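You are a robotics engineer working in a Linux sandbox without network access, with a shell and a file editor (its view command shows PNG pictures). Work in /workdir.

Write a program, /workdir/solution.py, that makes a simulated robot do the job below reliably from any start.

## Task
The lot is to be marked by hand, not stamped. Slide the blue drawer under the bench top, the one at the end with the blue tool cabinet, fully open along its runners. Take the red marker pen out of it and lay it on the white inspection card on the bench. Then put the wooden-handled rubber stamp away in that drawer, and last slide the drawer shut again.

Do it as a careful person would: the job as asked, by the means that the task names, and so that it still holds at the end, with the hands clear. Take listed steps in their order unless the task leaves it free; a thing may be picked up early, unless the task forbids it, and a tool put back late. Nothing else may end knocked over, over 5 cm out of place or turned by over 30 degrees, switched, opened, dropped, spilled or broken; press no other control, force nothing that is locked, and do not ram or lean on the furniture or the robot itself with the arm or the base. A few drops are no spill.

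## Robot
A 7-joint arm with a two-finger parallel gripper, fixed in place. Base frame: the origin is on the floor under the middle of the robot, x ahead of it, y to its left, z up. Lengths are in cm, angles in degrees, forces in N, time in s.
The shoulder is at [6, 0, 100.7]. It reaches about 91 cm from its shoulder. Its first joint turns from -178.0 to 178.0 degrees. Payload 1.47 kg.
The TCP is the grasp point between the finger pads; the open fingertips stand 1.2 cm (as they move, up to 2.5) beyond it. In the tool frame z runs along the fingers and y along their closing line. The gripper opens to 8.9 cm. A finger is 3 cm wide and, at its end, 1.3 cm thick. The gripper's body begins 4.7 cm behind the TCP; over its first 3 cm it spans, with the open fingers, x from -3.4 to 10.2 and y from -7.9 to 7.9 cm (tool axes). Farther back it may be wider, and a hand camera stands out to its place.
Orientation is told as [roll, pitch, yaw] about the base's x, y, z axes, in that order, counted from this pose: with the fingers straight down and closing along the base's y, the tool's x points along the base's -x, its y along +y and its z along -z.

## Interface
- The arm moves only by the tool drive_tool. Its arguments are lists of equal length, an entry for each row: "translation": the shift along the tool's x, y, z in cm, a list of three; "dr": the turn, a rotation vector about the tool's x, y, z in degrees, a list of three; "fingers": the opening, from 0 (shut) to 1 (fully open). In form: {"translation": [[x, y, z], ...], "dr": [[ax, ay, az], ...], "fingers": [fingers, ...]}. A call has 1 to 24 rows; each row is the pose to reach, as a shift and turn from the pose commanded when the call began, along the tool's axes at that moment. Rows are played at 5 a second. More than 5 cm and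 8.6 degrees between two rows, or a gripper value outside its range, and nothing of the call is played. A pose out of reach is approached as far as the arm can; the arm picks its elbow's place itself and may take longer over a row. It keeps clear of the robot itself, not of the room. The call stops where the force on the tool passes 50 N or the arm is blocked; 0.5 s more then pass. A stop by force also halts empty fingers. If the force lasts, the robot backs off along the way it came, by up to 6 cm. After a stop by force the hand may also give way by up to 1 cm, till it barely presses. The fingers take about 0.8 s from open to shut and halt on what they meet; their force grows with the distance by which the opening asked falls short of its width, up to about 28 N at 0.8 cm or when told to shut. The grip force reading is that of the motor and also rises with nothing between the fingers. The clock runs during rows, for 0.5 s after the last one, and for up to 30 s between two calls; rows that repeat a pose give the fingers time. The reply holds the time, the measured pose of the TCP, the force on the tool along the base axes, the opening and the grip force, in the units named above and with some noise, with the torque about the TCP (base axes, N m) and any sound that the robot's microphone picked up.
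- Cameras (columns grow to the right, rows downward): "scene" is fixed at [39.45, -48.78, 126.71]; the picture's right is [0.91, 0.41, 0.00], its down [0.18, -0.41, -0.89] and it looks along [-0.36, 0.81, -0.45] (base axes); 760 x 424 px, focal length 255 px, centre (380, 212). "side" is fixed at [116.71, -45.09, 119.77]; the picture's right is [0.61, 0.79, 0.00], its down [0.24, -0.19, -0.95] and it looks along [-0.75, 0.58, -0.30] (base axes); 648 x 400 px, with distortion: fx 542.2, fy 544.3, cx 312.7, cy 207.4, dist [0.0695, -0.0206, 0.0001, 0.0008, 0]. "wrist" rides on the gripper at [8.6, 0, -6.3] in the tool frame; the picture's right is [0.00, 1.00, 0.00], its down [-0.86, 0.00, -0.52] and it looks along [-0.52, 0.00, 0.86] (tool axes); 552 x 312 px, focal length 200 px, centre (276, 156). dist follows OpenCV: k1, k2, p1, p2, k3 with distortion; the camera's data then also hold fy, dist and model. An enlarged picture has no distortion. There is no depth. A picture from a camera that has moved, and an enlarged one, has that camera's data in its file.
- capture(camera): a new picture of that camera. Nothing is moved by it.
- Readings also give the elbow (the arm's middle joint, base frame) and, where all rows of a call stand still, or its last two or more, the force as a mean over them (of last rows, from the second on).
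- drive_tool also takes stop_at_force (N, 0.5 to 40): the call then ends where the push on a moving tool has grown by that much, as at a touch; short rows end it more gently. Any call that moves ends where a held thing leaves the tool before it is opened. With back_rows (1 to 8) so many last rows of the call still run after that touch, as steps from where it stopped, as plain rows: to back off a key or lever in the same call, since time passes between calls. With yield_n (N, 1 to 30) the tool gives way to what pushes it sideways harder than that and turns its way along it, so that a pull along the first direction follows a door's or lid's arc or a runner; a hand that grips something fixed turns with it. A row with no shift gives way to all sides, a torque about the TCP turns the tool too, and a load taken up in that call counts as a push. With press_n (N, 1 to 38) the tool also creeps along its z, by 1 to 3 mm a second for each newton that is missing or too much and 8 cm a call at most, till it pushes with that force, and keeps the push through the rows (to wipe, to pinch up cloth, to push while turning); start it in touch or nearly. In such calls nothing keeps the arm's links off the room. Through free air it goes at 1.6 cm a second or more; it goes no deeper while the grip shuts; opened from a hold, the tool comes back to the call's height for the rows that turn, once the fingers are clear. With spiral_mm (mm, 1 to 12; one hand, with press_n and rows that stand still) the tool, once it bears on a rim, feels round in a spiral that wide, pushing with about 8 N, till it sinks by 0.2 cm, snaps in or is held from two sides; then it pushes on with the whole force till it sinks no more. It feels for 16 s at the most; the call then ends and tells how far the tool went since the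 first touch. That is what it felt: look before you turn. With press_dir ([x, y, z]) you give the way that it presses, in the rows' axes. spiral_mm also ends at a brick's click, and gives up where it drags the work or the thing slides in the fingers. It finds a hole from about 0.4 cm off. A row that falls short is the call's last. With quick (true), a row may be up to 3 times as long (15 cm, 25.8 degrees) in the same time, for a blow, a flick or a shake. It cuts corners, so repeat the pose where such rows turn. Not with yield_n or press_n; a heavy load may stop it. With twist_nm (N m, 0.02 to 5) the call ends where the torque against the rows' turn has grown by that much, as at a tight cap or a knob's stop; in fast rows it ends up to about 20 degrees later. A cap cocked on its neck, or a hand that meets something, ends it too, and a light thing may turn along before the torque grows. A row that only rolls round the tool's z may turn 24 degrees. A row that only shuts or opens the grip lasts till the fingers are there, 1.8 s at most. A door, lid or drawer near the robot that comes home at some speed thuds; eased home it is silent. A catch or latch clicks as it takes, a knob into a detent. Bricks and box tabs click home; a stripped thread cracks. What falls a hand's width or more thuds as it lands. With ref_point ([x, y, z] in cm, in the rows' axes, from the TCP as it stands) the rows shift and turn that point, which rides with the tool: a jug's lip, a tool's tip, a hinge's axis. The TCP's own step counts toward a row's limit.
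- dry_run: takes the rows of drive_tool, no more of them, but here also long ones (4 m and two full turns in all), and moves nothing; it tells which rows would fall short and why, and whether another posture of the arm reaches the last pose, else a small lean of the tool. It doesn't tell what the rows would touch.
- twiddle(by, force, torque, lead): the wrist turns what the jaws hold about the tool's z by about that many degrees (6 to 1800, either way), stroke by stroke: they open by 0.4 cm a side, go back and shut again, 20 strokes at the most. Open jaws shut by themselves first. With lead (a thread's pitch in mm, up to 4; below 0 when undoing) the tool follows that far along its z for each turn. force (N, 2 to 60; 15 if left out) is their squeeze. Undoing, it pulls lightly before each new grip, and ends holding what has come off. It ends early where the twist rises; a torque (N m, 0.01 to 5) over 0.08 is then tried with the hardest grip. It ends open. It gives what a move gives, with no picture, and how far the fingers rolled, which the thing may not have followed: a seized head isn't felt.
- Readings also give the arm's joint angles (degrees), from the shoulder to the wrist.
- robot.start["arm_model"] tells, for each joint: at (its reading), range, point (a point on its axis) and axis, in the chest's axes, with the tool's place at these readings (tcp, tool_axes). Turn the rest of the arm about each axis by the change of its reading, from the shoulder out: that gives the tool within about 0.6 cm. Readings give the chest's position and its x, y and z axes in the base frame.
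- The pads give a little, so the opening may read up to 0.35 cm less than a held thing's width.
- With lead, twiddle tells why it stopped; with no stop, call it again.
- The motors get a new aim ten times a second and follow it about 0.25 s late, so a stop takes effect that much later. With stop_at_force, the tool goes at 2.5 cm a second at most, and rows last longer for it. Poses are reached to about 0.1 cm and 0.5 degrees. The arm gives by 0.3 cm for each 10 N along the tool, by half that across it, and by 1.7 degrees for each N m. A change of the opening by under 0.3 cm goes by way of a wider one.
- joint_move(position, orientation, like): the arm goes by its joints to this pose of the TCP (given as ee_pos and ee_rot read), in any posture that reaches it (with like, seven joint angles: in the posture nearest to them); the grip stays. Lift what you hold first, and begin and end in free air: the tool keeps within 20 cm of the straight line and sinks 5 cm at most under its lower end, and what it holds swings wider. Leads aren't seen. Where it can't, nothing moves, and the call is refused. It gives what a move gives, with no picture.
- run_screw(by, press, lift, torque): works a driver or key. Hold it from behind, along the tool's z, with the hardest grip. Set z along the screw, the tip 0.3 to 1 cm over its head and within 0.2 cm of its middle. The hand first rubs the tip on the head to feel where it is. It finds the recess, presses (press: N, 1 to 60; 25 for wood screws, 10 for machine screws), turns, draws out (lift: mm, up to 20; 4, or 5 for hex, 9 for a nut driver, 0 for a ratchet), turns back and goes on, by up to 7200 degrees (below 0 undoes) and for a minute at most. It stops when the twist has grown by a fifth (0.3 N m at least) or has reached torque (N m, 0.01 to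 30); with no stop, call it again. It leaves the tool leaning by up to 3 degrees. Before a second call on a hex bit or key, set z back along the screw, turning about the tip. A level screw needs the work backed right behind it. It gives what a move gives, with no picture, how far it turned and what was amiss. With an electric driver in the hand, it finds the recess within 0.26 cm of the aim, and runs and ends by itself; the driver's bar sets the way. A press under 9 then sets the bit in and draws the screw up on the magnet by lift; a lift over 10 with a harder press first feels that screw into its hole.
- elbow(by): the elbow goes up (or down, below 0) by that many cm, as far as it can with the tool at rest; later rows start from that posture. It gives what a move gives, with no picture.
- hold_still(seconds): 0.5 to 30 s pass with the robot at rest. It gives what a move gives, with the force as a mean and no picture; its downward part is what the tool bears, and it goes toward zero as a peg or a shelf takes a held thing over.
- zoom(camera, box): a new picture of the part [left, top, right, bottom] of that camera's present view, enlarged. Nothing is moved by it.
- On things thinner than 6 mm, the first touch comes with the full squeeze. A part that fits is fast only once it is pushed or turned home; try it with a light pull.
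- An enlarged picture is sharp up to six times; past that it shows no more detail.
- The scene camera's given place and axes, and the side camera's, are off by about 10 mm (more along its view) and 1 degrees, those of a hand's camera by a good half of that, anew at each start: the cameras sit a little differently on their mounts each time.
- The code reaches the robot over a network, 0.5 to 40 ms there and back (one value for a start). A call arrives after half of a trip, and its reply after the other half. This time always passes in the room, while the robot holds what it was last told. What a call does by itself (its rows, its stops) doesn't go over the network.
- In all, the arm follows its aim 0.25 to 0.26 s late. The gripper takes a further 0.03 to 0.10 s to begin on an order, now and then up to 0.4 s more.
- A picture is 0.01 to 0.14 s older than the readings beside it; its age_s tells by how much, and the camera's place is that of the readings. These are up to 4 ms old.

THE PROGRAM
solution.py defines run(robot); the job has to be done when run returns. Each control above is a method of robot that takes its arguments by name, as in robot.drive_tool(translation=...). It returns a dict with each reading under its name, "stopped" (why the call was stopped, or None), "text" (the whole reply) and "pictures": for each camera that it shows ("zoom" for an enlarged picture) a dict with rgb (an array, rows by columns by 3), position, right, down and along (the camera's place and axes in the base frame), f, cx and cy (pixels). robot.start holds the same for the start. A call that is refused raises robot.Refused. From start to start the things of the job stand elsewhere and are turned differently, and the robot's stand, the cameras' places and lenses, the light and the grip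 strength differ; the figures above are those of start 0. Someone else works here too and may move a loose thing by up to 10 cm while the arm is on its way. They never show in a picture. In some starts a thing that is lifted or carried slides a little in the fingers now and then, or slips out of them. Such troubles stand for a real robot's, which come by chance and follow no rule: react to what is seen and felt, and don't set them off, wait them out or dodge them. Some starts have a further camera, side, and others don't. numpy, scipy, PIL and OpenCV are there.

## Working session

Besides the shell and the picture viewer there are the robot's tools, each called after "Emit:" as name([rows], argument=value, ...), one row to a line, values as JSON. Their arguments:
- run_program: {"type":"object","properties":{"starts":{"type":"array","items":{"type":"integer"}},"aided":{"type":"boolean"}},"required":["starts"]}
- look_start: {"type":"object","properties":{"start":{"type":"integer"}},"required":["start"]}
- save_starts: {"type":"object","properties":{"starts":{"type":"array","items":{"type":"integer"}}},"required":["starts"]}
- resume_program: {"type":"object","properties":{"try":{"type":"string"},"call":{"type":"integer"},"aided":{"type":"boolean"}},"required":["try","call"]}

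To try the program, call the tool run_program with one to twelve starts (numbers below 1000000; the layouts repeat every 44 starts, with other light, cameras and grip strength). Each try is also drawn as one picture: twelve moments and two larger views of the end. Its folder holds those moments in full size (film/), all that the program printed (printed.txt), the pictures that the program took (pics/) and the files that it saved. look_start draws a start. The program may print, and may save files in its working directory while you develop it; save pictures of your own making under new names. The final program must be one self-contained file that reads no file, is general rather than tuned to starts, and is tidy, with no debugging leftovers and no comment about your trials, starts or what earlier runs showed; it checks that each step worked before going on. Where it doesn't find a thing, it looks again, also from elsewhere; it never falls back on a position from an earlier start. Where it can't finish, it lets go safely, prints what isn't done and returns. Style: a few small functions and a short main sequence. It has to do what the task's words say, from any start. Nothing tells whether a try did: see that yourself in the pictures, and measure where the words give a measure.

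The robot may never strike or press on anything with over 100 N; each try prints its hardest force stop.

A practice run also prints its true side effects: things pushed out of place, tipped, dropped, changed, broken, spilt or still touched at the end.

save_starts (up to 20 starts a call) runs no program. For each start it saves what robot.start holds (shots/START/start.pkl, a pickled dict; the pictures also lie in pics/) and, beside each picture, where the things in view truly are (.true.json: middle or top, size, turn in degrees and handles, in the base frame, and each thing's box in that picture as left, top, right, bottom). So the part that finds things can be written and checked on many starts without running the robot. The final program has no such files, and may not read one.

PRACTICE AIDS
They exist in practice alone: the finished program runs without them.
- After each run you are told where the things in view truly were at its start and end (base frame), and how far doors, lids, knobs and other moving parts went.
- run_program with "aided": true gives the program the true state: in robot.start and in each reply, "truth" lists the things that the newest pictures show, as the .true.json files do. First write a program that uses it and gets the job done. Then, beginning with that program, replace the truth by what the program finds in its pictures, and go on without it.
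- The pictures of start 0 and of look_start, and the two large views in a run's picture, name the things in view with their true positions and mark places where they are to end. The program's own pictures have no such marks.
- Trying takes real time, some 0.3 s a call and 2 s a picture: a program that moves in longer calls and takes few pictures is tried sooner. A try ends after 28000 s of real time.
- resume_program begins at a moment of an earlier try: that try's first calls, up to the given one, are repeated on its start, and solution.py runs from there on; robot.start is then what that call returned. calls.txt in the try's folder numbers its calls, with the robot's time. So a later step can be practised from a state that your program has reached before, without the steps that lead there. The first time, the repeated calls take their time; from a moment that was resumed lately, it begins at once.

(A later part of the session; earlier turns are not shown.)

```bash
cd /workdir && wc -l main.py harness.py && python3 -c "import solution" && sed -n 1,420p main.py
```

```text
 1098 main.py
   62 harness.py
 1160 total
"""Opens the bench drawer, lays the marker on the card, puts the stamp away and shuts the drawer.

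Lengths are in cm and angles in degrees. A pose or frame is a 4x4 matrix in the base frame.
"""
import itertools
from dataclasses import dataclass

import cv2
import numpy as np
from scipy import ndimage, optimize, spatial
from scipy.spatial.transform import Rotation

X, Y, UP = np.eye(3)

# The robot.
FINGERS_DOWN = np.diag([-1.0, 1.0, -1.0])
FULL_GAP = 8.85
SHOULDER = np.array([6.0, 0.0, 100.7])
OWN_STAND = [((-14, -11, 0), (17, 20, 74)), ((0, -6, 0), (12, 6, 108)), ((-12, 11, 0), (-5, 19, 160))]

# The bench's build: heights, and distances from the middle of the drawer's handle.
BENCH_Z, HANDLE_Z, FLOOR_Z = 85.0, 74.5, 69.4
EDGE_Y, WALL_Y, WALL_X = 1.4, 5.75, 22.4
RUNNER_LENGTH, BAR_WIDTH, BAR_OPENING = 38.0, 1.2, 3.6


class Trouble(Exception):
    """A step cannot be finished."""


# ---------------------------------------------------------------- geometry

def unit(v):
    return np.asarray(v, float) / np.linalg.norm(v, axis=-1, keepdims=True)


def heading(degrees):
    return np.array([np.cos(np.radians(degrees)), np.sin(np.radians(degrees)), 0.0])


def bearing(v):
    return np.degrees(np.arctan2(v[..., 1], v[..., 0]))


def ramp(values, zero, one):
    return np.clip((values - zero) / (one - zero), 0, 1)


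def turn(axis, degrees):
    return Rotation.from_rotvec(unit(axis) * degrees, degrees=True).as_matrix()


def pose(place, axes=np.eye(3)):
    result = np.eye(4)
    result[:3, :3], result[:3, 3] = axes, place
    return result


def shifted(poses, by):
    result = np.array(poses)
    result[..., :3, 3] += by
    return result


def backed(tools, distance):
    """The tool poses drawn back along the fingers."""
    return shifted(tools, -distance * tools[..., :3, 2])


def pad_upward(tools):
    """The steepest way up in the plane of the finger pads."""
    return unit(UP - tools[..., 2, 1:2] * tools[..., :3, 1])


def withdrawn(tools, distance):
    """The tool poses drawn up and back, so that the fingers slide off what lies between them."""
    return shifted(tools, distance * unit(pad_upward(tools) - 0.55 * tools[..., :3, 2]))


def at_least(poses, height):
    return shifted(poses, np.maximum(0, height - poses[..., 2, 3:]) * UP)


def apply(poses, points):
    return points @ np.swapaxes(poses[..., :3, :3], -1, -2) + poses[..., None, :3, 3]


def spin_between(start, end):
    return Rotation.from_matrix(np.swapaxes(start[..., :3, :3], -1, -2) @ end[..., :3, :3]).as_rotvec(degrees=True)


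def apart(start, end):
    """How far two poses differ, with six degrees counting as a centimetre."""
    return np.linalg.norm((end - start)[..., :3, 3], axis=-1) + np.linalg.norm(spin_between(start, end), axis=-1) / 6


def between(start, end, share):
    """The poses that share of the way along straight moves from start to end."""
    result = start + share * (end - start)
    result[..., :3, :3] = start[..., :3, :3] @ Rotation.from_rotvec(share * spin_between(start, end), degrees=True).as_matrix()
    return result


def dots(xs, ys, zs):
    return np.array(list(itertools.product(xs, ys, zs)), float)


def box_edges(low, high, step):
    """Points along the edges of a box."""
    points = dots(*[np.linspace(a, b, int(np.ceil((b - a) / step)) + 1) for a, b in zip(low, high)])
    return points[((points == low) | (points == high)).sum(1) >= 2]


def box_distance(points, boxes):
    """Distance of each point from the nearest box (low corner, high corner); negative inside."""
    nearest, columns = np.inf, np.moveaxis(points, -1, 0).astype(np.float32)
    for box in boxes:
        x, y, z = (np.maximum(low - column, column - high) for column, low, high in zip(columns, *box))
        outside = np.sqrt(np.maximum(x, 0) ** 2 + np.maximum(y, 0) ** 2 + np.maximum(z, 0) ** 2)
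        nearest = np.minimum(nearest, outside + np.minimum(np.maximum(np.maximum(x, y), z), 0))
    return nearest


# ---------------------------------------------------------------- the hand and the arm

CAMERA = pose((8.6, 0, -6.3), turn(Y, -31.2) @ turn(UP, 90))


def hand_axes(yaw, pitch=0, roll=0):
    """Fingers down with the camera's side toward yaw; pitch swings the fingers that way, roll sideways."""
    return turn(UP, yaw) @ turn(X, roll) @ turn(Y, -pitch) @ np.diag([1.0, -1.0, -1.0])


def finger_reach(gap):
    """How far the fingertips stand beyond the TCP at this opening."""
    return np.sqrt(5.47 ** 2 - (gap / 2 - 0.95) ** 2) - 3.0


def fingertips(gap):
    return dots((-1.5, 0, 1.5), (-gap / 2 - 1.35, -gap / 2, gap / 2, gap / 2 + 1.35), [finger_reach(gap)])


def hand_outline(gap):
    """Points on the hand behind its fingertips: fingers, links, body, camera and wrist, in the tool frame."""
    tip, link = finger_reach(gap), min(7.9, gap / 2 + 4.0)
    parts = [((-1.5, gap / 2, tip - 4), (1.5, gap / 2 + 1.35, tip - 2.2), 3), ((-1.2, 0, -8), (1.2, link, tip - 4.2), 3),
             ((-3.4, 0, -9), (3.4, 4.0, -4.7), 3.5), ((-3.4, 0, -15), (3.4, 5.6, -9), 3.5),
             ((7, 0, -8), (10.2, 1.6, -4.7), 4), ((-4, 0, -27), (4, 4, -15), 4)]
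    half = np.concatenate([box_edges(*part) for part in parts])
    return np.concatenate([half, half[half[:, 1] > 0] * [1, -1, 1]])


class Kinematics:
    """Predicts the arm's postures for many candidate paths at once."""

    def __init__(self, start):
        model, chest = start["arm_model"], np.array(start["chest position"])
        self.zero, (self.low, self.high) = np.array(model["at"]), np.transpose(model["range"])
        self.points, self.axes = model["point"] + chest, unit(model["axis"])
        self.tool = pose(model["tcp"] + chest, np.transpose(model["tool_axes"]))

    def forward(self, joints):
        """The tool's poses, and the places and axes of the joints."""
        link, places, axes = np.tile(np.eye(4), (len(joints), 1, 1)), [], []
        for point, axis, angles in zip(self.points, self.axes, np.radians(joints - self.zero).T):
            places.append(link[:, :3, :3] @ point + link[:, :3, 3])
            axes.append(link[:, :3, :3] @ axis)
            link[:, :3, :3] = link[:, :3, :3] @ Rotation.from_rotvec(angles[:, None] * axis).as_matrix()
            link[:, :3, 3] = places[-1] - link[:, :3, :3] @ point
        return link @ self.tool, np.stack(places, 1), np.stack(axes, 1)

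    def inverse(self, joints, goals, rounds, freedom=np.ones(7)):
        """The nearest postures that reach the goals, and by how much they miss."""
        for _ in range(rounds):
            tools, places, axes = self.forward(joints)
            spin = Rotation.from_matrix(goals[:, :3, :3] @ np.swapaxes(tools[:, :3, :3], 1, 2)).as_rotvec()
            error = np.c_[(goals - tools)[:, :3, 3] / 30, spin]
            effect = np.concatenate([np.cross(axes, tools[:, None, :3, 3] - places) / 30, axes], 2) * freedom[:, None]
            gain = np.linalg.solve(np.swapaxes(effect, 1, 2) @ effect + 1e-4 * np.eye(6), error[..., None])
            step = np.degrees(effect @ gain)[..., 0] * freedom
            joints = np.clip(joints + step / np.maximum(1, np.abs(step).max(1, keepdims=True) / 20), self.low, self.high)
        return joints, 30 * np.linalg.norm(error, axis=1)

    def elbow_up(self, goals, swivel):
        """Postures with the elbow high that reach the goals."""
        joints = np.tile([0.0, 15, swivel, 95, 0, 60, 0], (len(goals), 1))
        joints[:, 0] = bearing(backed(goals, 20)[:, :3, 3] - SHOULDER) - swivel / 2
        twist = np.swapaxes(self.forward(joints)[0], 1, 2)[:, :3, :3] @ goals[:, :3, :3]
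        joints[:, 6] = np.degrees(np.arctan2(twist[:, 1, 0] - twist[:, 0, 1], twist[:, 0, 0] + twist[:, 1, 1]))
        return self.inverse(joints, goals, 25, np.array([1, 1, 0.15, 1, 1, 1, 1]))[0]

    def strain(self, joints):
        """Grows near joint limits, full stretch, a low elbow and the robot's own stand; infinite beyond them."""
        tools, places, _ = self.forward(joints)
        spine = np.concatenate([apply(tools, np.array([[0, 0, 0], [6, 0, -6], [0, 0, -12], [0, 0, -25]])),
                                places[:, 3:5], places[:, 3:5].mean(1, keepdims=True)], 1)
        slack = np.c_[(np.minimum(joints - self.low, self.high - joints) - 3) / 25, (joints[:, 3] - 27) / 25,
                      (box_distance(spine, OWN_STAND) - 7) / 8, (places[:, 3, 2] - 97) / 15]
        return np.where(slack.min(1) > 0, (np.clip(1 - slack, 0, 1) ** 2).sum(1), np.inf)

    def follow(self, joints, paths):
        """The worst strain along each path of straight moves, begun in these postures."""
        joints, miss = self.inverse(joints, paths[:, 0], 3)
        worst = np.where(miss < 0.2, self.strain(joints), np.inf)
        for leg in range(paths.shape[1] - 1):
            start, end = paths[:, leg], paths[:, leg + 1]
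            steps = int(apart(start, end).max() / 6) + 1
            for share in np.arange(1, steps + 1) / steps:
                alive = np.isfinite(worst)
                if not alive.any():
                    return worst
                moved, miss = self.inverse(joints[alive], between(start[alive], end[alive], share), 4)
                smooth = (miss < 0.2) & (np.abs(moved - joints[alive]).max(1) < 50)
                worst[alive] = np.maximum(worst[alive], np.where(smooth, self.strain(moved), np.inf))
                joints[alive] = moved
        return worst

    def choose(self, paths, costs, joints=None):
        """The cost, index and first posture of the best path; with joints, every path begins in that posture."""
        usable, best = np.flatnonzero(np.isfinite(costs)), (np.inf, None, None)
        for swivel in () if not len(usable) else (0, -45, 45) if joints is None else (0,):
            begin = self.elbow_up(paths[usable, 0], swivel) if joints is None else np.tile(joints, (len(usable), 1))
            totals = self.follow(begin, paths[usable]) + costs[usable] + abs(swivel) / 150
            if totals.min() < best[0]:
                best = (totals.min(), usable[totals.argmin()], begin[totals.argmin()])
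        return best


class Arm:
    """The robot with its latest readings, what it holds and what is known of the bench."""

    def __init__(self, robot):
        self.robot, self.reading = robot, robot.start
        self.model = Kinematics(robot.start)
        self.opening = FULL_GAP
        self.mount_error = np.zeros(6)
        self.load = np.zeros((0, 3))
        self.bench = None

    @property
    def tool(self):
        spin = Rotation.from_euler("xyz", self.reading["ee_rot"], degrees=True).as_matrix()
        return pose(self.reading["ee_pos"], spin @ FINGERS_DOWN)

    @property
    def joints(self):
        return np.array(self.reading["joint angles"], float)

    @property
    def gap(self):
        return self.reading["finger_gap"]

    def photo(self):
        return corrected(self.robot.capture(camera="wrist")["pictures"]["wrist"], self.mount_error)

    def close_up(self, picture, point, zoom):
        """An enlarged picture of the part of the present one that shows the point."""
        size = np.array(picture["rgb"].shape[1::-1])
        half = size / 2 / zoom
        middle = np.clip(project(picture, point), half, size - half)
        reply = self.robot.zoom(camera="wrist", box=np.r_[middle - half, middle + half].tolist())
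        return corrected(reply["pictures"]["zoom"], self.mount_error, picture)

    def clearance(self, tools, gap, load=np.zeros((0, 3)), besides=None):
        """How far the hand and its load stay from the furniture and the things on it, in each pose."""
        points = apply(tools, np.r_[hand_outline(gap), load])
        return (self.bench.distance(points, besides) if self.bench else points[..., 2] - 99).min(-1)

    def line(self, goal, step=3.0, **options):
        """Moves straight to the goal; tells whether it got there without a stop."""
        while True:
            rest, spin = (np.linalg.inv(self.tool) @ goal)[:3, 3], spin_between(self.tool, goal)
            rows = int(max(np.linalg.norm(rest) / step, np.linalg.norm(spin) / 6)) + 1
            shares = np.arange(1, min(rows, 24) + 1)[:, None] / rows
            before = self.tool
            self.reading = self.robot.drive_tool(translation=(shares * rest).tolist(), dr=(shares * spin).tolist(),
                                                 fingers=[self.opening / FULL_GAP] * len(shares), **options)
            if self.reading["stopped"] or rows <= 24 or apart(before, self.tool) < 1:
                return rows <= 24 and not self.reading["stopped"]

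    def fingers(self, opening, **options):
        self.opening = opening
        self.reading = self.robot.drive_tool(translation=[[0, 0, 0]] * 2, dr=[[0, 0, 0]] * 2,
                                             fingers=[opening / FULL_GAP] * 2, **options)

    def raised(self, joints, height):
        """A posture like this one with the hand higher and nearer to the shoulder."""
        tool = self.model.forward(joints[None])[0]
        offset = (tool[0, :3, 3] - SHOULDER) * [1, 1, 0]
        pull = max(0, np.linalg.norm(offset) - 55) * 0.6 * unit(offset)
        return self.model.inverse(joints[None], shifted(at_least(tool, height), -pull), 20)[0][0]

    def routes(self, joints):
        """Chains of postures that lead to this one, the clearest first."""
        routes = [[self.joints, joints]]
        for height in (100, 110, 120):
            leave, arrive = self.raised(self.joints, height), self.raised(joints, height)
            routes += [[self.joints, *via, joints] for via in ([leave], [arrive], [leave, arrive])]

        def tightness(route):
            way = np.concatenate([np.linspace(a, b, 20) for a, b in zip(route, route[1:])])
            free = self.clearance(self.model.forward(way)[0], self.opening)
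            return max(0, min(7, free[0] - 0.5, free[-1] - 0.5) - free.min()) + 3 * np.isinf(self.model.strain(way)).mean()

        return sorted(routes, key=tightness)

    def travel(self, joints):
        """Goes to a posture by the joints; tells whether it got there."""
        for attempt in range(3):
            route = self.routes(joints)[attempt]
            try:
                for start, end in zip(route, route[1:]):
                    for posture in np.linspace(start, end, int(np.abs((end - start)[:6]).max() / 45) + 2)[1:]:
                        tool = self.model.forward(posture[None])[0][0]
                        angles = Rotation.from_matrix(tool[:3, :3] @ FINGERS_DOWN).as_euler("xyz", degrees=True)
                        self.reading = self.robot.joint_move(position=tool[:3, 3].tolist(), orientation=angles.tolist(),
                                                             like=posture.tolist())
                        if self.reading["stopped"]:
                            raise Trouble("the arm met something on its way")
                return True
            except self.robot.Refused:
                continue
        return False

    def view(self, eye, target, wide):
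        """Brings the hand camera to the eye, or near it, with the target in its picture and wide running across it."""
        tools, costs = [], []
        for pull, spin in itertools.product((0, 0.1, 0.2, 0.35, 0.5), range(0, 360, 20)):
            place = eye + pull * (SHOULDER - eye) * [1, 1, 0]
            along = unit(target - place)
            right = turn(along, spin) @ unit(np.cross(along, UP + 1e-3 * X))
            tools.append(pose(place, np.c_[right, np.cross(along, right), along] @ turn(X, -8)) @ np.linalg.inv(CAMERA))
            costs.append(8 * pull + 1.5 - 1.5 * (right @ wide) ** 2 + apart(self.tool, tools[-1]) / 150)
        tools = np.array(tools)
        _, _, joints = self.model.choose(tools[:, None], np.where(self.clearance(tools, self.opening) > 4, costs, np.inf))
        return joints is not None and self.travel(joints)


# ---------------------------------------------------------------- pictures

def corrected(picture, error, whole=None):
    """The picture with its camera shifted and turned by the error of its mount."""
    camera = pose(picture["position"], np.c_[picture["right"], picture["down"], picture["along"]])
    mount = camera if whole is None else whole["mount"]
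    camera = mount @ pose(error[:3], Rotation.from_rotvec(error[3:], degrees=True).as_matrix()) @ np.linalg.inv(mount) @ camera
    return dict(picture, mount=mount, position=camera[:3, 3], right=camera[:3, 0], down=camera[:3, 1], along=camera[:3, 2])


def project(picture, points):
    offset = points - picture["position"]
    depth = np.maximum(offset @ picture["along"], 1e-3)[..., None]
    return offset @ np.c_[picture["right"], picture["down"]] / depth * picture["f"] + [picture["cx"] - 0.5, picture["cy"] - 0.5]


def ground(picture, pixels, height):
    """Where the pixels' rays meet the level plane at this height."""
    slopes = (np.asarray(pixels) + 0.5 - [picture["cx"], picture["cy"]]) / picture["f"]
    rays = picture["along"] + slopes @ np.array([picture["right"], picture["down"]])
    return picture["position"] + rays * (height - picture["position"][2]) / np.minimum(rays[..., 2:], -1e-3)


def sample(picture, image, points):
    """The image's values where the points show; not a number outside the picture."""
    pixels = np.clip(project(picture, points), -9, 9999).astype(np.float32)
    return cv2.remap(np.float32(image), np.array(pixels, ndmin=3), None, cv2.INTER_LINEAR,
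                     borderValue=np.nan).reshape(points.shape[:-1])


def blueness(picture):
    red, _, blue = np.float32(picture["rgb"]).transpose(2, 0, 1)
    return (blue - red) / (blue + red + 8)


# ---------------------------------------------------------------- the bench

class Bench:
    """The bench's frame (x to the right, y into it, from under the shut drawer's handle) and what is on it."""

    def __init__(self, handle, inward):
        self.set_frame(handle, inward)
        self.out = 0.0
        self.wood = None
        self.things = []
        self.clutter = {BENCH_Z: np.zeros((1, 3)), FLOOR_Z: np.zeros((1, 3))}

    def set_frame(self, handle, inward):
        self.right, self.inward = np.cross(inward, UP), inward
        self.frame = pose(handle * [1, 1, 0], np.c_[self.right, inward, UP])

    def point(self, x, y, z):
        return self.frame[:3] @ [x, y, z, 1]

    def local(self, points):
        return (points - self.frame[:3, 3]) @ self.frame[:3, :3]

    def grid(self, low, high, height, step):
        """Points on a level rectangle; rows run along the bench."""
        xs, ys = np.meshgrid(np.arange(low[0], high[0], step), np.arange(low[1], high[1], step))
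        return xs[..., None] * self.right + ys[..., None] * self.inward + self.point(0, 0, height)

    def extent(self, level):
        """The corners of the working part of the bench top, or of the open part of the drawer's floor."""
        return ((-56, EDGE_Y), (40, 55)) if level == BENCH_Z else ((-WALL_X, WALL_Y - self.out), (WALL_X, EDGE_Y))

    def over(self, level, points):
        (low, high), flat = self.extent(level), self.local(points)[..., :2]
        return ((flat > low) & (flat < high)).all(-1)

    def level_seen(self, picture):
        """For each pixel the level at which it looks: the bench top, the inside of the drawer, or 0."""
        pixels = np.indices(picture["rgb"].shape[:2])[::-1].transpose(1, 2, 0)
        top = ground(picture, pixels, BENCH_Z)
        into = self.over(FLOOR_Z, ground(picture, pixels, 80.5)) & (self.local(top)[..., 1] < EDGE_Y)
        return np.where(self.over(BENCH_Z, top), BENCH_Z, np.where(into, FLOOR_Z, 0))

    def distance(self, points, besides=None):
        """Distance from the bench, its surroundings and the drawer; from tall loose things it counts half."""
        wall = WALL_Y - self.out
        solids = [((-150, EDGE_Y, 80.5), (42, 80, BENCH_Z)), ((-150, 52, 80), (42, 80, 110)), ((45, -5, 0), (130, 80, 100)),
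                  ((-150, 25, 80), (-65, 80, 102)), ((-24, wall - 2.75, 65), (24, wall - 0.65, 80.5)),
```

```bash
cd /workdir && sed -n 420,780p main.py
```

```text
                  ((-150, 25, 80), (-65, 80, 102)), ((-24, wall - 2.75, 65), (24, wall - 0.65, 80.5)),
                  ((-23, wall - 2, 65), (23, wall, 79)), ((-23, wall, 65), (23, 50, FLOOR_Z)),
                  ((-24, wall, 65), (-WALL_X, 50, 79)), ((WALL_X, wall, 65), (24, 50, 79))]
        nearest = box_distance(self.local(points), solids)
        for thing in self.things:
            if thing is not besides and thing.shape and thing.shape.size[2] > 3 and thing.level == BENCH_Z:
                nearest = np.minimum(nearest, thing.distance(points) / 2)
        return nearest

    def room(self, level, points, besides):
        """Level distance of the points from whatever else lies on that level."""
        others = self.clutter[level][besides.distance(self.clutter[level]) > 0.8]
        return spatial.cKDTree(others[:, :2]).query(points[..., :2])[0]


def bench_inward(pictures):
    """The level direction into the bench, square to its edges and grain, and how clearly it stands out."""
    ends, lengths = [], []
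    for picture in pictures:
        lines = cv2.createLineSegmentDetector().detect(cv2.cvtColor(picture["rgb"], cv2.COLOR_RGB2GRAY))[0]
        lines = np.zeros((0, 2, 2)) if lines is None else lines.reshape(-1, 2, 2)
        ends.append(ground(picture, lines, BENCH_Z))
        lengths.append(np.linalg.norm(lines[:, 1] - lines[:, 0], axis=1))
    ends, lengths = np.concatenate(ends), np.concatenate(lengths)
    angles, middles = bearing(ends[:, 1] - ends[:, 0]), ends.mean(1) - SHOULDER
    tried = np.arange(0, 180, 0.05)
    votes = np.exp(-((angles - tried[:, None] + 90) % 180 - 90) ** 2 / 2) * lengths ** 1.5 * (np.linalg.norm(middles, axis=1) < 130)
    totals = votes.sum(1)
    best = totals.argmax()
    inward = heading(tried[best] + 90)
    rival = totals[np.abs((tried - tried[best] + 90) % 180 - 90) > 10].max()
    return inward * (1 if votes[best] @ middles @ inward > 0 else -1), totals[best] / (rival + 1)


def find_handles(picture, inward):
    """The middles of short bright bars on a blue front with the wooden top above them."""
    ahead = Bench(picture["position"], inward)
    grid, blue = ahead.grid((-90, 8), (90, 100), HANDLE_Z, 0.2), blueness(picture)

    def strip(x, y, z, length):
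        return cv2.blur(np.nan_to_num(sample(picture, blue, grid + ahead.frame[:3, :3] @ [x, y, z])), (length * 5, 1))

    front = np.min([strip(-5, 3, 1.5, 8), strip(5, 3, 1.5, 8), strip(-14, 0, 0, 4), strip(14, 0, 0, 4), strip(0, 0, -2, 16)], 0)
    others = np.max([strip(-6, 0, 0, 6), strip(0, 0, 0, 6), strip(6, 0, 0, 6), strip(0, EDGE_Y, 8.5, 40)], 0)
    score = np.where(front > 0.1, front - others, 0)
    return grid[(score == ndimage.maximum_filter(score, 75)) & (score > 0.05)]


def grain_marks(picture, bench):
    """Marks in the wood of the bench top: their places, pixels and descriptions."""
    grid = bench.grid((-70, 3), (38, 42), BENCH_Z, 0.15)
    flat = sample(picture, picture["rgb"].mean(2), grid)
    marks, looks = cv2.SIFT_create(1500, contrastThreshold=0.005).detectAndCompute(
        np.uint8(np.nan_to_num(flat)), cv2.erode(np.uint8(np.isfinite(flat)), np.ones((9, 9))))
    places = grid[0, 0] + 0.15 * np.reshape([mark.pt for mark in marks], (-1, 2)) @ [bench.right, bench.inward]
    return places, project(picture, places), looks


def mount_error(pictures, bench):
    """The shift and turn of the hand camera that makes the bench top agree in all pictures, and its uncertainty."""
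    marked = [(picture, *grain_marks(picture, bench)) for picture in pictures]
    pairs = []
    for (one, places, pixels, looks), (other, places2, pixels2, looks2) in itertools.combinations(marked, 2):
        if min(len(places), len(places2)) > 10:
            found = cv2.BFMatcher().knnMatch(looks, looks2, 2, mask=np.uint8(spatial.distance.cdist(places, places2) < 4))
            same = np.array([(match[0].queryIdx, match[0].trainIdx) for match in found
                             if len(match) == 2 and match[0].distance < min(250, 0.7 * match[1].distance)])
            if len(same) > 10:
                pairs.append((one, other, pixels[same[:, 0]], pixels2[same[:, 1]]))

    def misses(error):
        return np.concatenate([error / 20] + [(ground(corrected(one, error), pixels, BENCH_Z)
                                               - ground(corrected(other, error), pixels2, BENCH_Z))[:, :2].ravel()
                                              for one, other, pixels, pixels2 in pairs])

    error = np.zeros(6)
    for scale in (1, 0.3, 0.1):
        result = optimize.least_squares(misses, error, loss="cauchy", f_scale=scale)
        error = result.x
    return error, 0.1 * np.sqrt(np.linalg.inv(result.jac.T @ result.jac).diagonal()[:3].max())


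# ---------------------------------------------------------------- the loose things

def rings(*profile):
    """Points on level circles, each given by its radius and height."""
    return np.array([radius * heading(angle) + height * UP for radius, height in profile for angle in range(0, 360, 30)])


def ridges(begin, end):
    """Points along the upper half of a lying rod as thick as the marker."""
    return np.array([(x, y, z) for x in np.linspace(begin, end, 7) for y, z in ((-0.65, 1.2), (0, 1.65), (0.65, 1.2))])


def outline(length, width, height):
    return box_edges((-length / 2, -width / 2, height), (length / 2, width / 2, height), 1.0)


@dataclass(eq=False)
class Shape:
    """One way in which a thing rests, in a frame on its support."""
    size: tuple
    marks: list             # (colour, weight, points that show that colour); the first is searched for
    detail: float = 9       # pixels to the centimetre that it takes to see the marks
    grip_width: float = 0
    grip_height: float = 0
    opening: float = 0
    grip_places: tuple = (0,)
    grip_yaws: tuple = (0, 180)
    grip_rolls: tuple = (0,)

    @property
    def box(self):
        return np.multiply(self.size, (-0.5, -0.5, 0)), np.multiply(self.size, (0.5, 0.5, 1))


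@dataclass(eq=False)
class Thing:
    """A loose thing: its possible shapes, the likeliest first, and how it was last seen."""
    name: str
    shapes: list
    levels: tuple = (BENCH_Z, FLOOR_Z)
    shape: Shape = None
    frame: np.ndarray = None

    @property
    def place(self):
        return self.frame[:3, 3]

    @property
    def level(self):
        return BENCH_Z if self.place[2] > 80 else FLOOR_Z

    def distance(self, points):
        return box_distance((points - self.place) @ self.frame[:3, :3], [self.shape.box])


CARD = Shape((12.7, 7.6, 0.2), [("paper", 0.3, dots((-4, -2, 0, 2, 4), (-2, 0, 2), [0.1])),
                                ("paper", 0.7, outline(12.2, 7.1, 0.1)), ("paper", -0.7, outline(13.5, 8.4, 0.1))])
MARKER = Shape((13.5, 2.0, 1.8), [("red", 0.55, ridges(2.3, 6.4)), ("red", 0.2, ridges(-6.5, -6.2)),
                                  ("red", -0.4, outline(7, 3.4, 1.2) + 4.4 * X), ("white", 0.35, ridges(-5.6, 1.6)),
                                  ("white", -0.12, dots(np.arange(-5, 2), (-1.4, 1.4), [0.9]))],
               grip_width=1.85, grip_height=0.9, opening=3.0, grip_places=(-4, -2, 0, 2, 4), grip_rolls=(-14, -7, 0, 7, 14))
KNOB = rings((0.45, 3.0), (0.8, 4.8), (1.25, 6.4), (0.6, 7.4))
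BLOCK, BAND = np.r_[outline(5.4, 2.2, 1.7), outline(3.6, 1.0, 1.7)], rings((1.43, 7.1), (1.5, 6.9))
STAMP = Shape((6.2, 3.2, 7.8), [("stamp", 0.35, KNOB), ("stamp", 0.35, BLOCK), ("purple", 0.6, BAND),
                                ("purple", -0.5, rings((0.8, 7.6))), ("stamp", -0.7, rings((4.4, 1), (2.4, 6.4)))],
              detail=20, grip_width=3.1, grip_height=6.2, opening=5.8, grip_yaws=tuple(range(0, 360, 20)))
TOPPLED = pose((-3.9, 0, 1.55), turn(UP, 90) @ turn(X, 90))
FALLEN_STAMP = Shape((7.8, 6.2, 3.1), [("stamp", 0.35, apply(TOPPLED, KNOB)), ("stamp", 0.35, apply(TOPPLED, BLOCK - 0.4 * UP)),
                                       ("purple", 0.6, apply(TOPPLED, BAND)), ("stamp", -0.35, outline(10, 8.5, 1)),
                                       ("stamp", -0.35, dots((-0.5, 1, 2.5, 4), (-2.2, 2.2), [1.5]))],
                     detail=20, grip_width=6.0, grip_height=1.55, opening=8.4, grip_places=(-2.6,))


def hidden(picture, arm):
    """The pixels that the hand and what it holds may cover."""
    half, tip = max(0, arm.gap) / 2, finger_reach(arm.gap)
    finger = np.r_[dots((-1.6, 1.6), (half - 0.1, half + 0.9), [tip + 0.1]), dots([1.6], [half + 1.5], [tip - 1.3]),
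                   dots((-1.6, 1.6), (half - 0.1, half + 2), [-2.6])]
    mask = np.zeros(picture["rgb"].shape[:2], np.uint8)
    for part in (finger, finger * [1, -1, 1], dots([1.6], (-half - 3.5, half + 3.5), (-2.6, -5)), arm.load):
        if len(part):
            corners = np.clip(project(picture, apply(arm.tool, part)), -5000, 5000)
            cv2.fillConvexPoly(mask, cv2.convexHull(np.int32(corners)), 1)
    return cv2.dilate(mask, np.ones((5, 5))) > 0


def colour_maps(picture, arm):
    """How well each pixel matches the things' colours, judged against the bench top; not a number where unknown."""
    bench, shade = arm.bench, np.log(cv2.GaussianBlur(np.float32(picture["rgb"]), (0, 0), 0.6) + 6)
    covered = hidden(picture, arm)
    levels = np.where(covered, 0, bench.level_seen(picture))
    if bench.wood is None:
        bench.wood = np.median(shade[levels == BENCH_Z], 0)
    red, green, blue = (shade - bench.wood).transpose(2, 0, 1)
    unusual = np.dstack([shade.min(2), red - green, green - blue])
    for level in np.unique(levels):
        unusual[levels == level] -= np.median(unusual[levels == level], 0)
    span = min(255, int(8 * picture["f"] / max(10, picture["position"][2] - 80)) * 2 + 1)
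    grain = np.where((levels == BENCH_Z) & (np.abs(red - green) < 0.15), red - green, 0)
    orange = red - green - (cv2.medianBlur(np.uint8(grain * 800 + 128), span) - 128.0) / 800
    purple = ramp(1.5 * red - 2.5 * green + blue, 0.15, 0.35) * ramp(blue - green, 0.0, 0.15) * ramp(red - green, 0.4, 0.28)
    maps = {"red": ramp(red - green, 0.25, 0.6) * ramp(green - blue, 0.2, 0.0),
            "white": ramp(unusual[..., 0], 0.1, 0.6),
            "paper": ramp(blue - red, 0.2, 0.42) * ramp(red, -0.3, 0.0) * ramp(blue - red, 1.0, 0.8),
            "stamp": np.maximum(purple, ramp(orange, 0.01, 0.08) * ramp(orange, 0.4, 0.28) * ramp(green - blue, 0.55, 0.4)),
            "clutter": (np.abs(unusual) > [0.7, 0.16, 0.22]).any(2), "level": levels}
    maps = {colour: np.where(levels > 0, values, np.nan) for colour, values in maps.items()}
    return dict(maps, purple=np.where(covered, np.nan, purple))


def in_sight(picture, maps, points):
    return np.abs(sample(picture, maps["level"], points) - points[..., 2]) < 1


def note_clutter(picture, maps, bench):
    """Renews, for the parts in sight, the points on the bench top and the drawer's floor where something lies."""
    for level, known in bench.clutter.items():
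        grid = bench.grid(*bench.extent(level), level, 0.5)
        if grid.size:
            taken = in_sight(picture, maps, grid) & (sample(picture, maps["clutter"], grid) > 0.5)
            bench.clutter[level] = np.r_[known[~in_sight(picture, maps, known)], grid[taken]]


def fit(picture, maps, shape, spots):
    """How well (about 0 to 1) the shape matches the picture somewhere on these spots, and in which frame."""
    def frames(trials):
        result = np.tile(np.eye(4), (len(trials), 1, 1))
        result[:, :3, :3] = Rotation.from_rotvec(trials[:, 3:] * UP, degrees=True).as_matrix()
        result[:, :3, 3] = trials[:, :3] - result[:, :3, :3] @ key
        return result

    def scores(trials):
        placed = frames(trials)
        return sum(weight * np.nan_to_num(sample(picture, maps[colour], apply(placed, points)), nan=0.3).mean(1)
                   for colour, weight, points in shape.marks)

    colour, _, points = shape.marks[0]
    key = points.mean(0) * [1, 1, 0]
    match = np.nan_to_num(sample(picture, maps[colour], spots[:, None] + points - key)).mean(1)
    trials = np.array([[*spot, yaw] for spot in spots[np.argsort(-match)[:min(400, (match > 0.15).sum())]]
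                       for yaw in range(0, 360, 15)])
    if not len(trials):
        return 0, None
    dice = np.random.default_rng(0)
    for spread in (1, 1, 0.7, 0.5, 0.3, 0.2, 0.1):
        kept = trials[np.argsort(-scores(trials))[:30]]
        trials = np.r_[kept, kept.repeat(20, 0) + spread * dice.normal(size=(20 * len(kept), 4)) * [0.5, 0.5, 0, 6]]
    final = scores(trials)
    return final.max(), frames(trials)[final.argmax()]


def best_match(picture, maps, bench, thing):
    """The score, shape and frame of the thing's best match on the bench top or in the drawer."""
    best = (0, None, None)
    for level in thing.levels:
        grid = bench.grid(*bench.extent(level), level, 1.0).reshape(-1, 3)
        grid = grid[~(np.abs(sample(picture, maps["level"], grid) - level) > 1)] if len(grid) else grid
        for rank, shape in enumerate(thing.shapes) if len(grid) else ():
            score, frame = fit(picture, maps, shape, grid)
            if score - 0.1 * rank > best[0] and bench.over(level, frame[:3, 3]):
                best = (score - 0.1 * rank, shape, frame)
    return best


def look(arm, *things):
    """Takes a picture from where the hand is; tells which of the things it shows, and notes their places."""
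    picture, seen = arm.photo(), set()
    maps = colour_maps(picture, arm)
    note_clutter(picture, maps, arm.bench)
    for thing in things:
        score, shape, frame = best_match(picture, maps, arm.bench, thing)
        zoom = shape.detail * np.linalg.norm(frame[:3, 3] - picture["position"]) / picture["f"] if score > 0.28 else 0
        if zoom > 1.5:
            detail = arm.close_up(picture, frame[:3, 3] + shape.size[2] / 2 * UP, min(zoom, 5))
            score, shape, frame = best_match(detail, colour_maps(detail, arm), arm.bench, thing)
        if score > 0.55:
            thing.shape, thing.frame = shape, frame
            seen.add(thing)
    return seen


def locate(arm, *things):
    """Looks for the things from here, where they last were, into the drawer and over the bench, till all are seen."""
    bench = arm.bench
    drawer = [((0, -17, 108), (0, -17, FLOOR_Z)), ((-8, -22, 100), (-4, -20, FLOOR_Z)), ((8, -12, 102), (6, -16, FLOOR_Z))]
    top = [((x, y - 18, 122), (x, y, BENCH_Z)) for x, y in ((-10, 20), (-32, 20), (12, 22), (-25, 36), (-10, 8), (5, 36))]
    views = [(bench.point(*eye), bench.point(*target)) for eye, target in (drawer if bench.out > 20 else []) + top]
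    missing = set(things) - look(arm, *things)
    last = [(thing.place * [1, 1, 0] + 116 * UP - 6 * bench.inward, thing.place) for thing in missing if thing.shape]
    for wide, (eye, target) in itertools.product((bench.right, bench.inward), last + views):
        if missing and arm.view(eye, target, wide):
            missing -= look(arm, *missing)
    if missing:
        raise Trouble(f"I cannot find the {missing.pop().name}")


# ---------------------------------------------------------------- finding the bench and its drawer

def bench_direction(arm, pictures):
    """Looks down around the robot till the bench's edges stand out."""
    for azimuth in (bearing(arm.tool[:3, 3] - SHOULDER), 90, 0, 45, -45, -90):
        inward, clarity = bench_inward(pictures)
        if clarity > 4:
            return inward
        if arm.view(SHOULDER + 42 * heading(azimuth) + 22 * UP, SHOULDER + 58 * heading(azimuth) - 15 * UP, heading(azimuth + 90)):
            pictures.append(arm.photo())
    return bench_inward(pictures)[0]


def beside_cabinet(bench, pictures):
    """Whether the pictures show the blue cabinet just past this drawer's end of the bench."""
    beyond = bench.grid((52, 20), (66, 44), BENCH_Z, 2)
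    blue = np.concatenate([sample(picture, blueness(picture), beyond) for picture in pictures])
    return (blue > 0.1).sum() > 5 + (blue <= 0.1).sum()


def find_bench(arm):
    """Finds the drawer at the cabinet's end from beside the robot; returns the pictures taken on the way."""
    pictures = [arm.photo()]
    inward = bench_direction(arm, pictures)
    right = np.cross(inward, UP)
    for aim, side in itertools.product((0, 35, -35), (36, -36)):
        eye = SHOULDER + side * right + 6 * UP
        if abs(bearing(side * right)) < 100 and arm.view(eye, eye + 50 * inward + aim * right - 32 * UP, right):
            pictures.append(arm.photo())
            for handle in sorted(find_handles(pictures[-1], inward), key=lambda place: -place @ right):
                bench = Bench(handle, inward)
                if not beside_cabinet(bench, pictures) and arm.view(bench.point(10, -5, 124), bench.point(20, 22, BENCH_Z), right):
                    pictures.append(arm.photo())
                if beside_cabinet(bench, pictures):
                    arm.bench = bench
                    return pictures
    raise Trouble("I cannot find the drawer")


def calibrate(arm, pictures):
    """Takes pictures of the bench top from different sides till the hand camera's mount is known."""
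    bench = arm.bench
    for count, (x, y, z, spin) in enumerate(((-30, 8, 118, 60), (-12, 0, 122, 0), (-25, 14, 112, -60), (-5, 10, 115, 90), (-35, 0, 120, 0))):
        if arm.view(bench.point(x, y, z), bench.point(x, 20, BENCH_Z), turn(UP, spin) @ bench.right):
            pictures.append(arm.photo())
        error, doubt = mount_error(pictures, bench) if count else (None, np.inf)
        if doubt < 0.03:
            break
    if doubt > 0.15:
        raise Trouble("I cannot calibrate the hand camera")
    arm.mount_error = error
    bench.set_frame(bench.point(0, 0, 0), bench_inward([corrected(picture, error) for picture in pictures])[0])


def bar_middle(picture, bench, near):
    """The middle of the patch that the handle's bar covers on the blue front."""
    x, y, _ = bench.local(near)
    grid = bench.grid((x - 13, y - 1.5), (x + 13, y + 1.5), HANDLE_Z, 0.1)
    blue = np.nan_to_num(sample(picture, blueness(picture), grid))
    bar = ramp(blue, *np.percentile(blue, 75) * np.array([0.8, 0.5]))
    along, across = ramp(bar.sum(0), 3, 6), bar[:, 70:190].sum(1)
    return grid[0, 0] + 0.1 * (ndimage.center_of_mass(along)[0] * bench.right + ndimage.center_of_mass(across)[0] * bench.inward)


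def sight_handle(arm):
    """The middle of the shut drawer's handle, seen from close by; None if it does not show there."""
    bench = arm.bench
    for eye in ((0, -18, 99), (-8, -22, 104), (8, -16, 101), (-16, -26, 102)):
        if arm.view(bench.point(*eye), bench.point(0, 0, HANDLE_Z), bench.right):
            picture = arm.photo()
            for handle in find_handles(picture, bench.inward):
                if np.linalg.norm(handle - bench.point(0, 0, HANDLE_Z)) < 8:
                    return bar_middle(picture, bench, handle)
    return None


# ---------------------------------------------------------------- sliding the drawer

def handle_grasp(arm, goal):
    """A grasp on the handle that lasts as far toward the goal as possible: its pose, posture and reach."""
    bench = arm.bench
    options = list(itertools.product((0, 180), (35, 42, 50, 58, 66), range(-45, 46, 15), (-5, 0, 5)))
    grasps = bench.frame @ np.array([backed(pose((along, -bench.out, HANDLE_Z), turn(X, tilt) @ hand_axes(side, swing)), 1.2)
```

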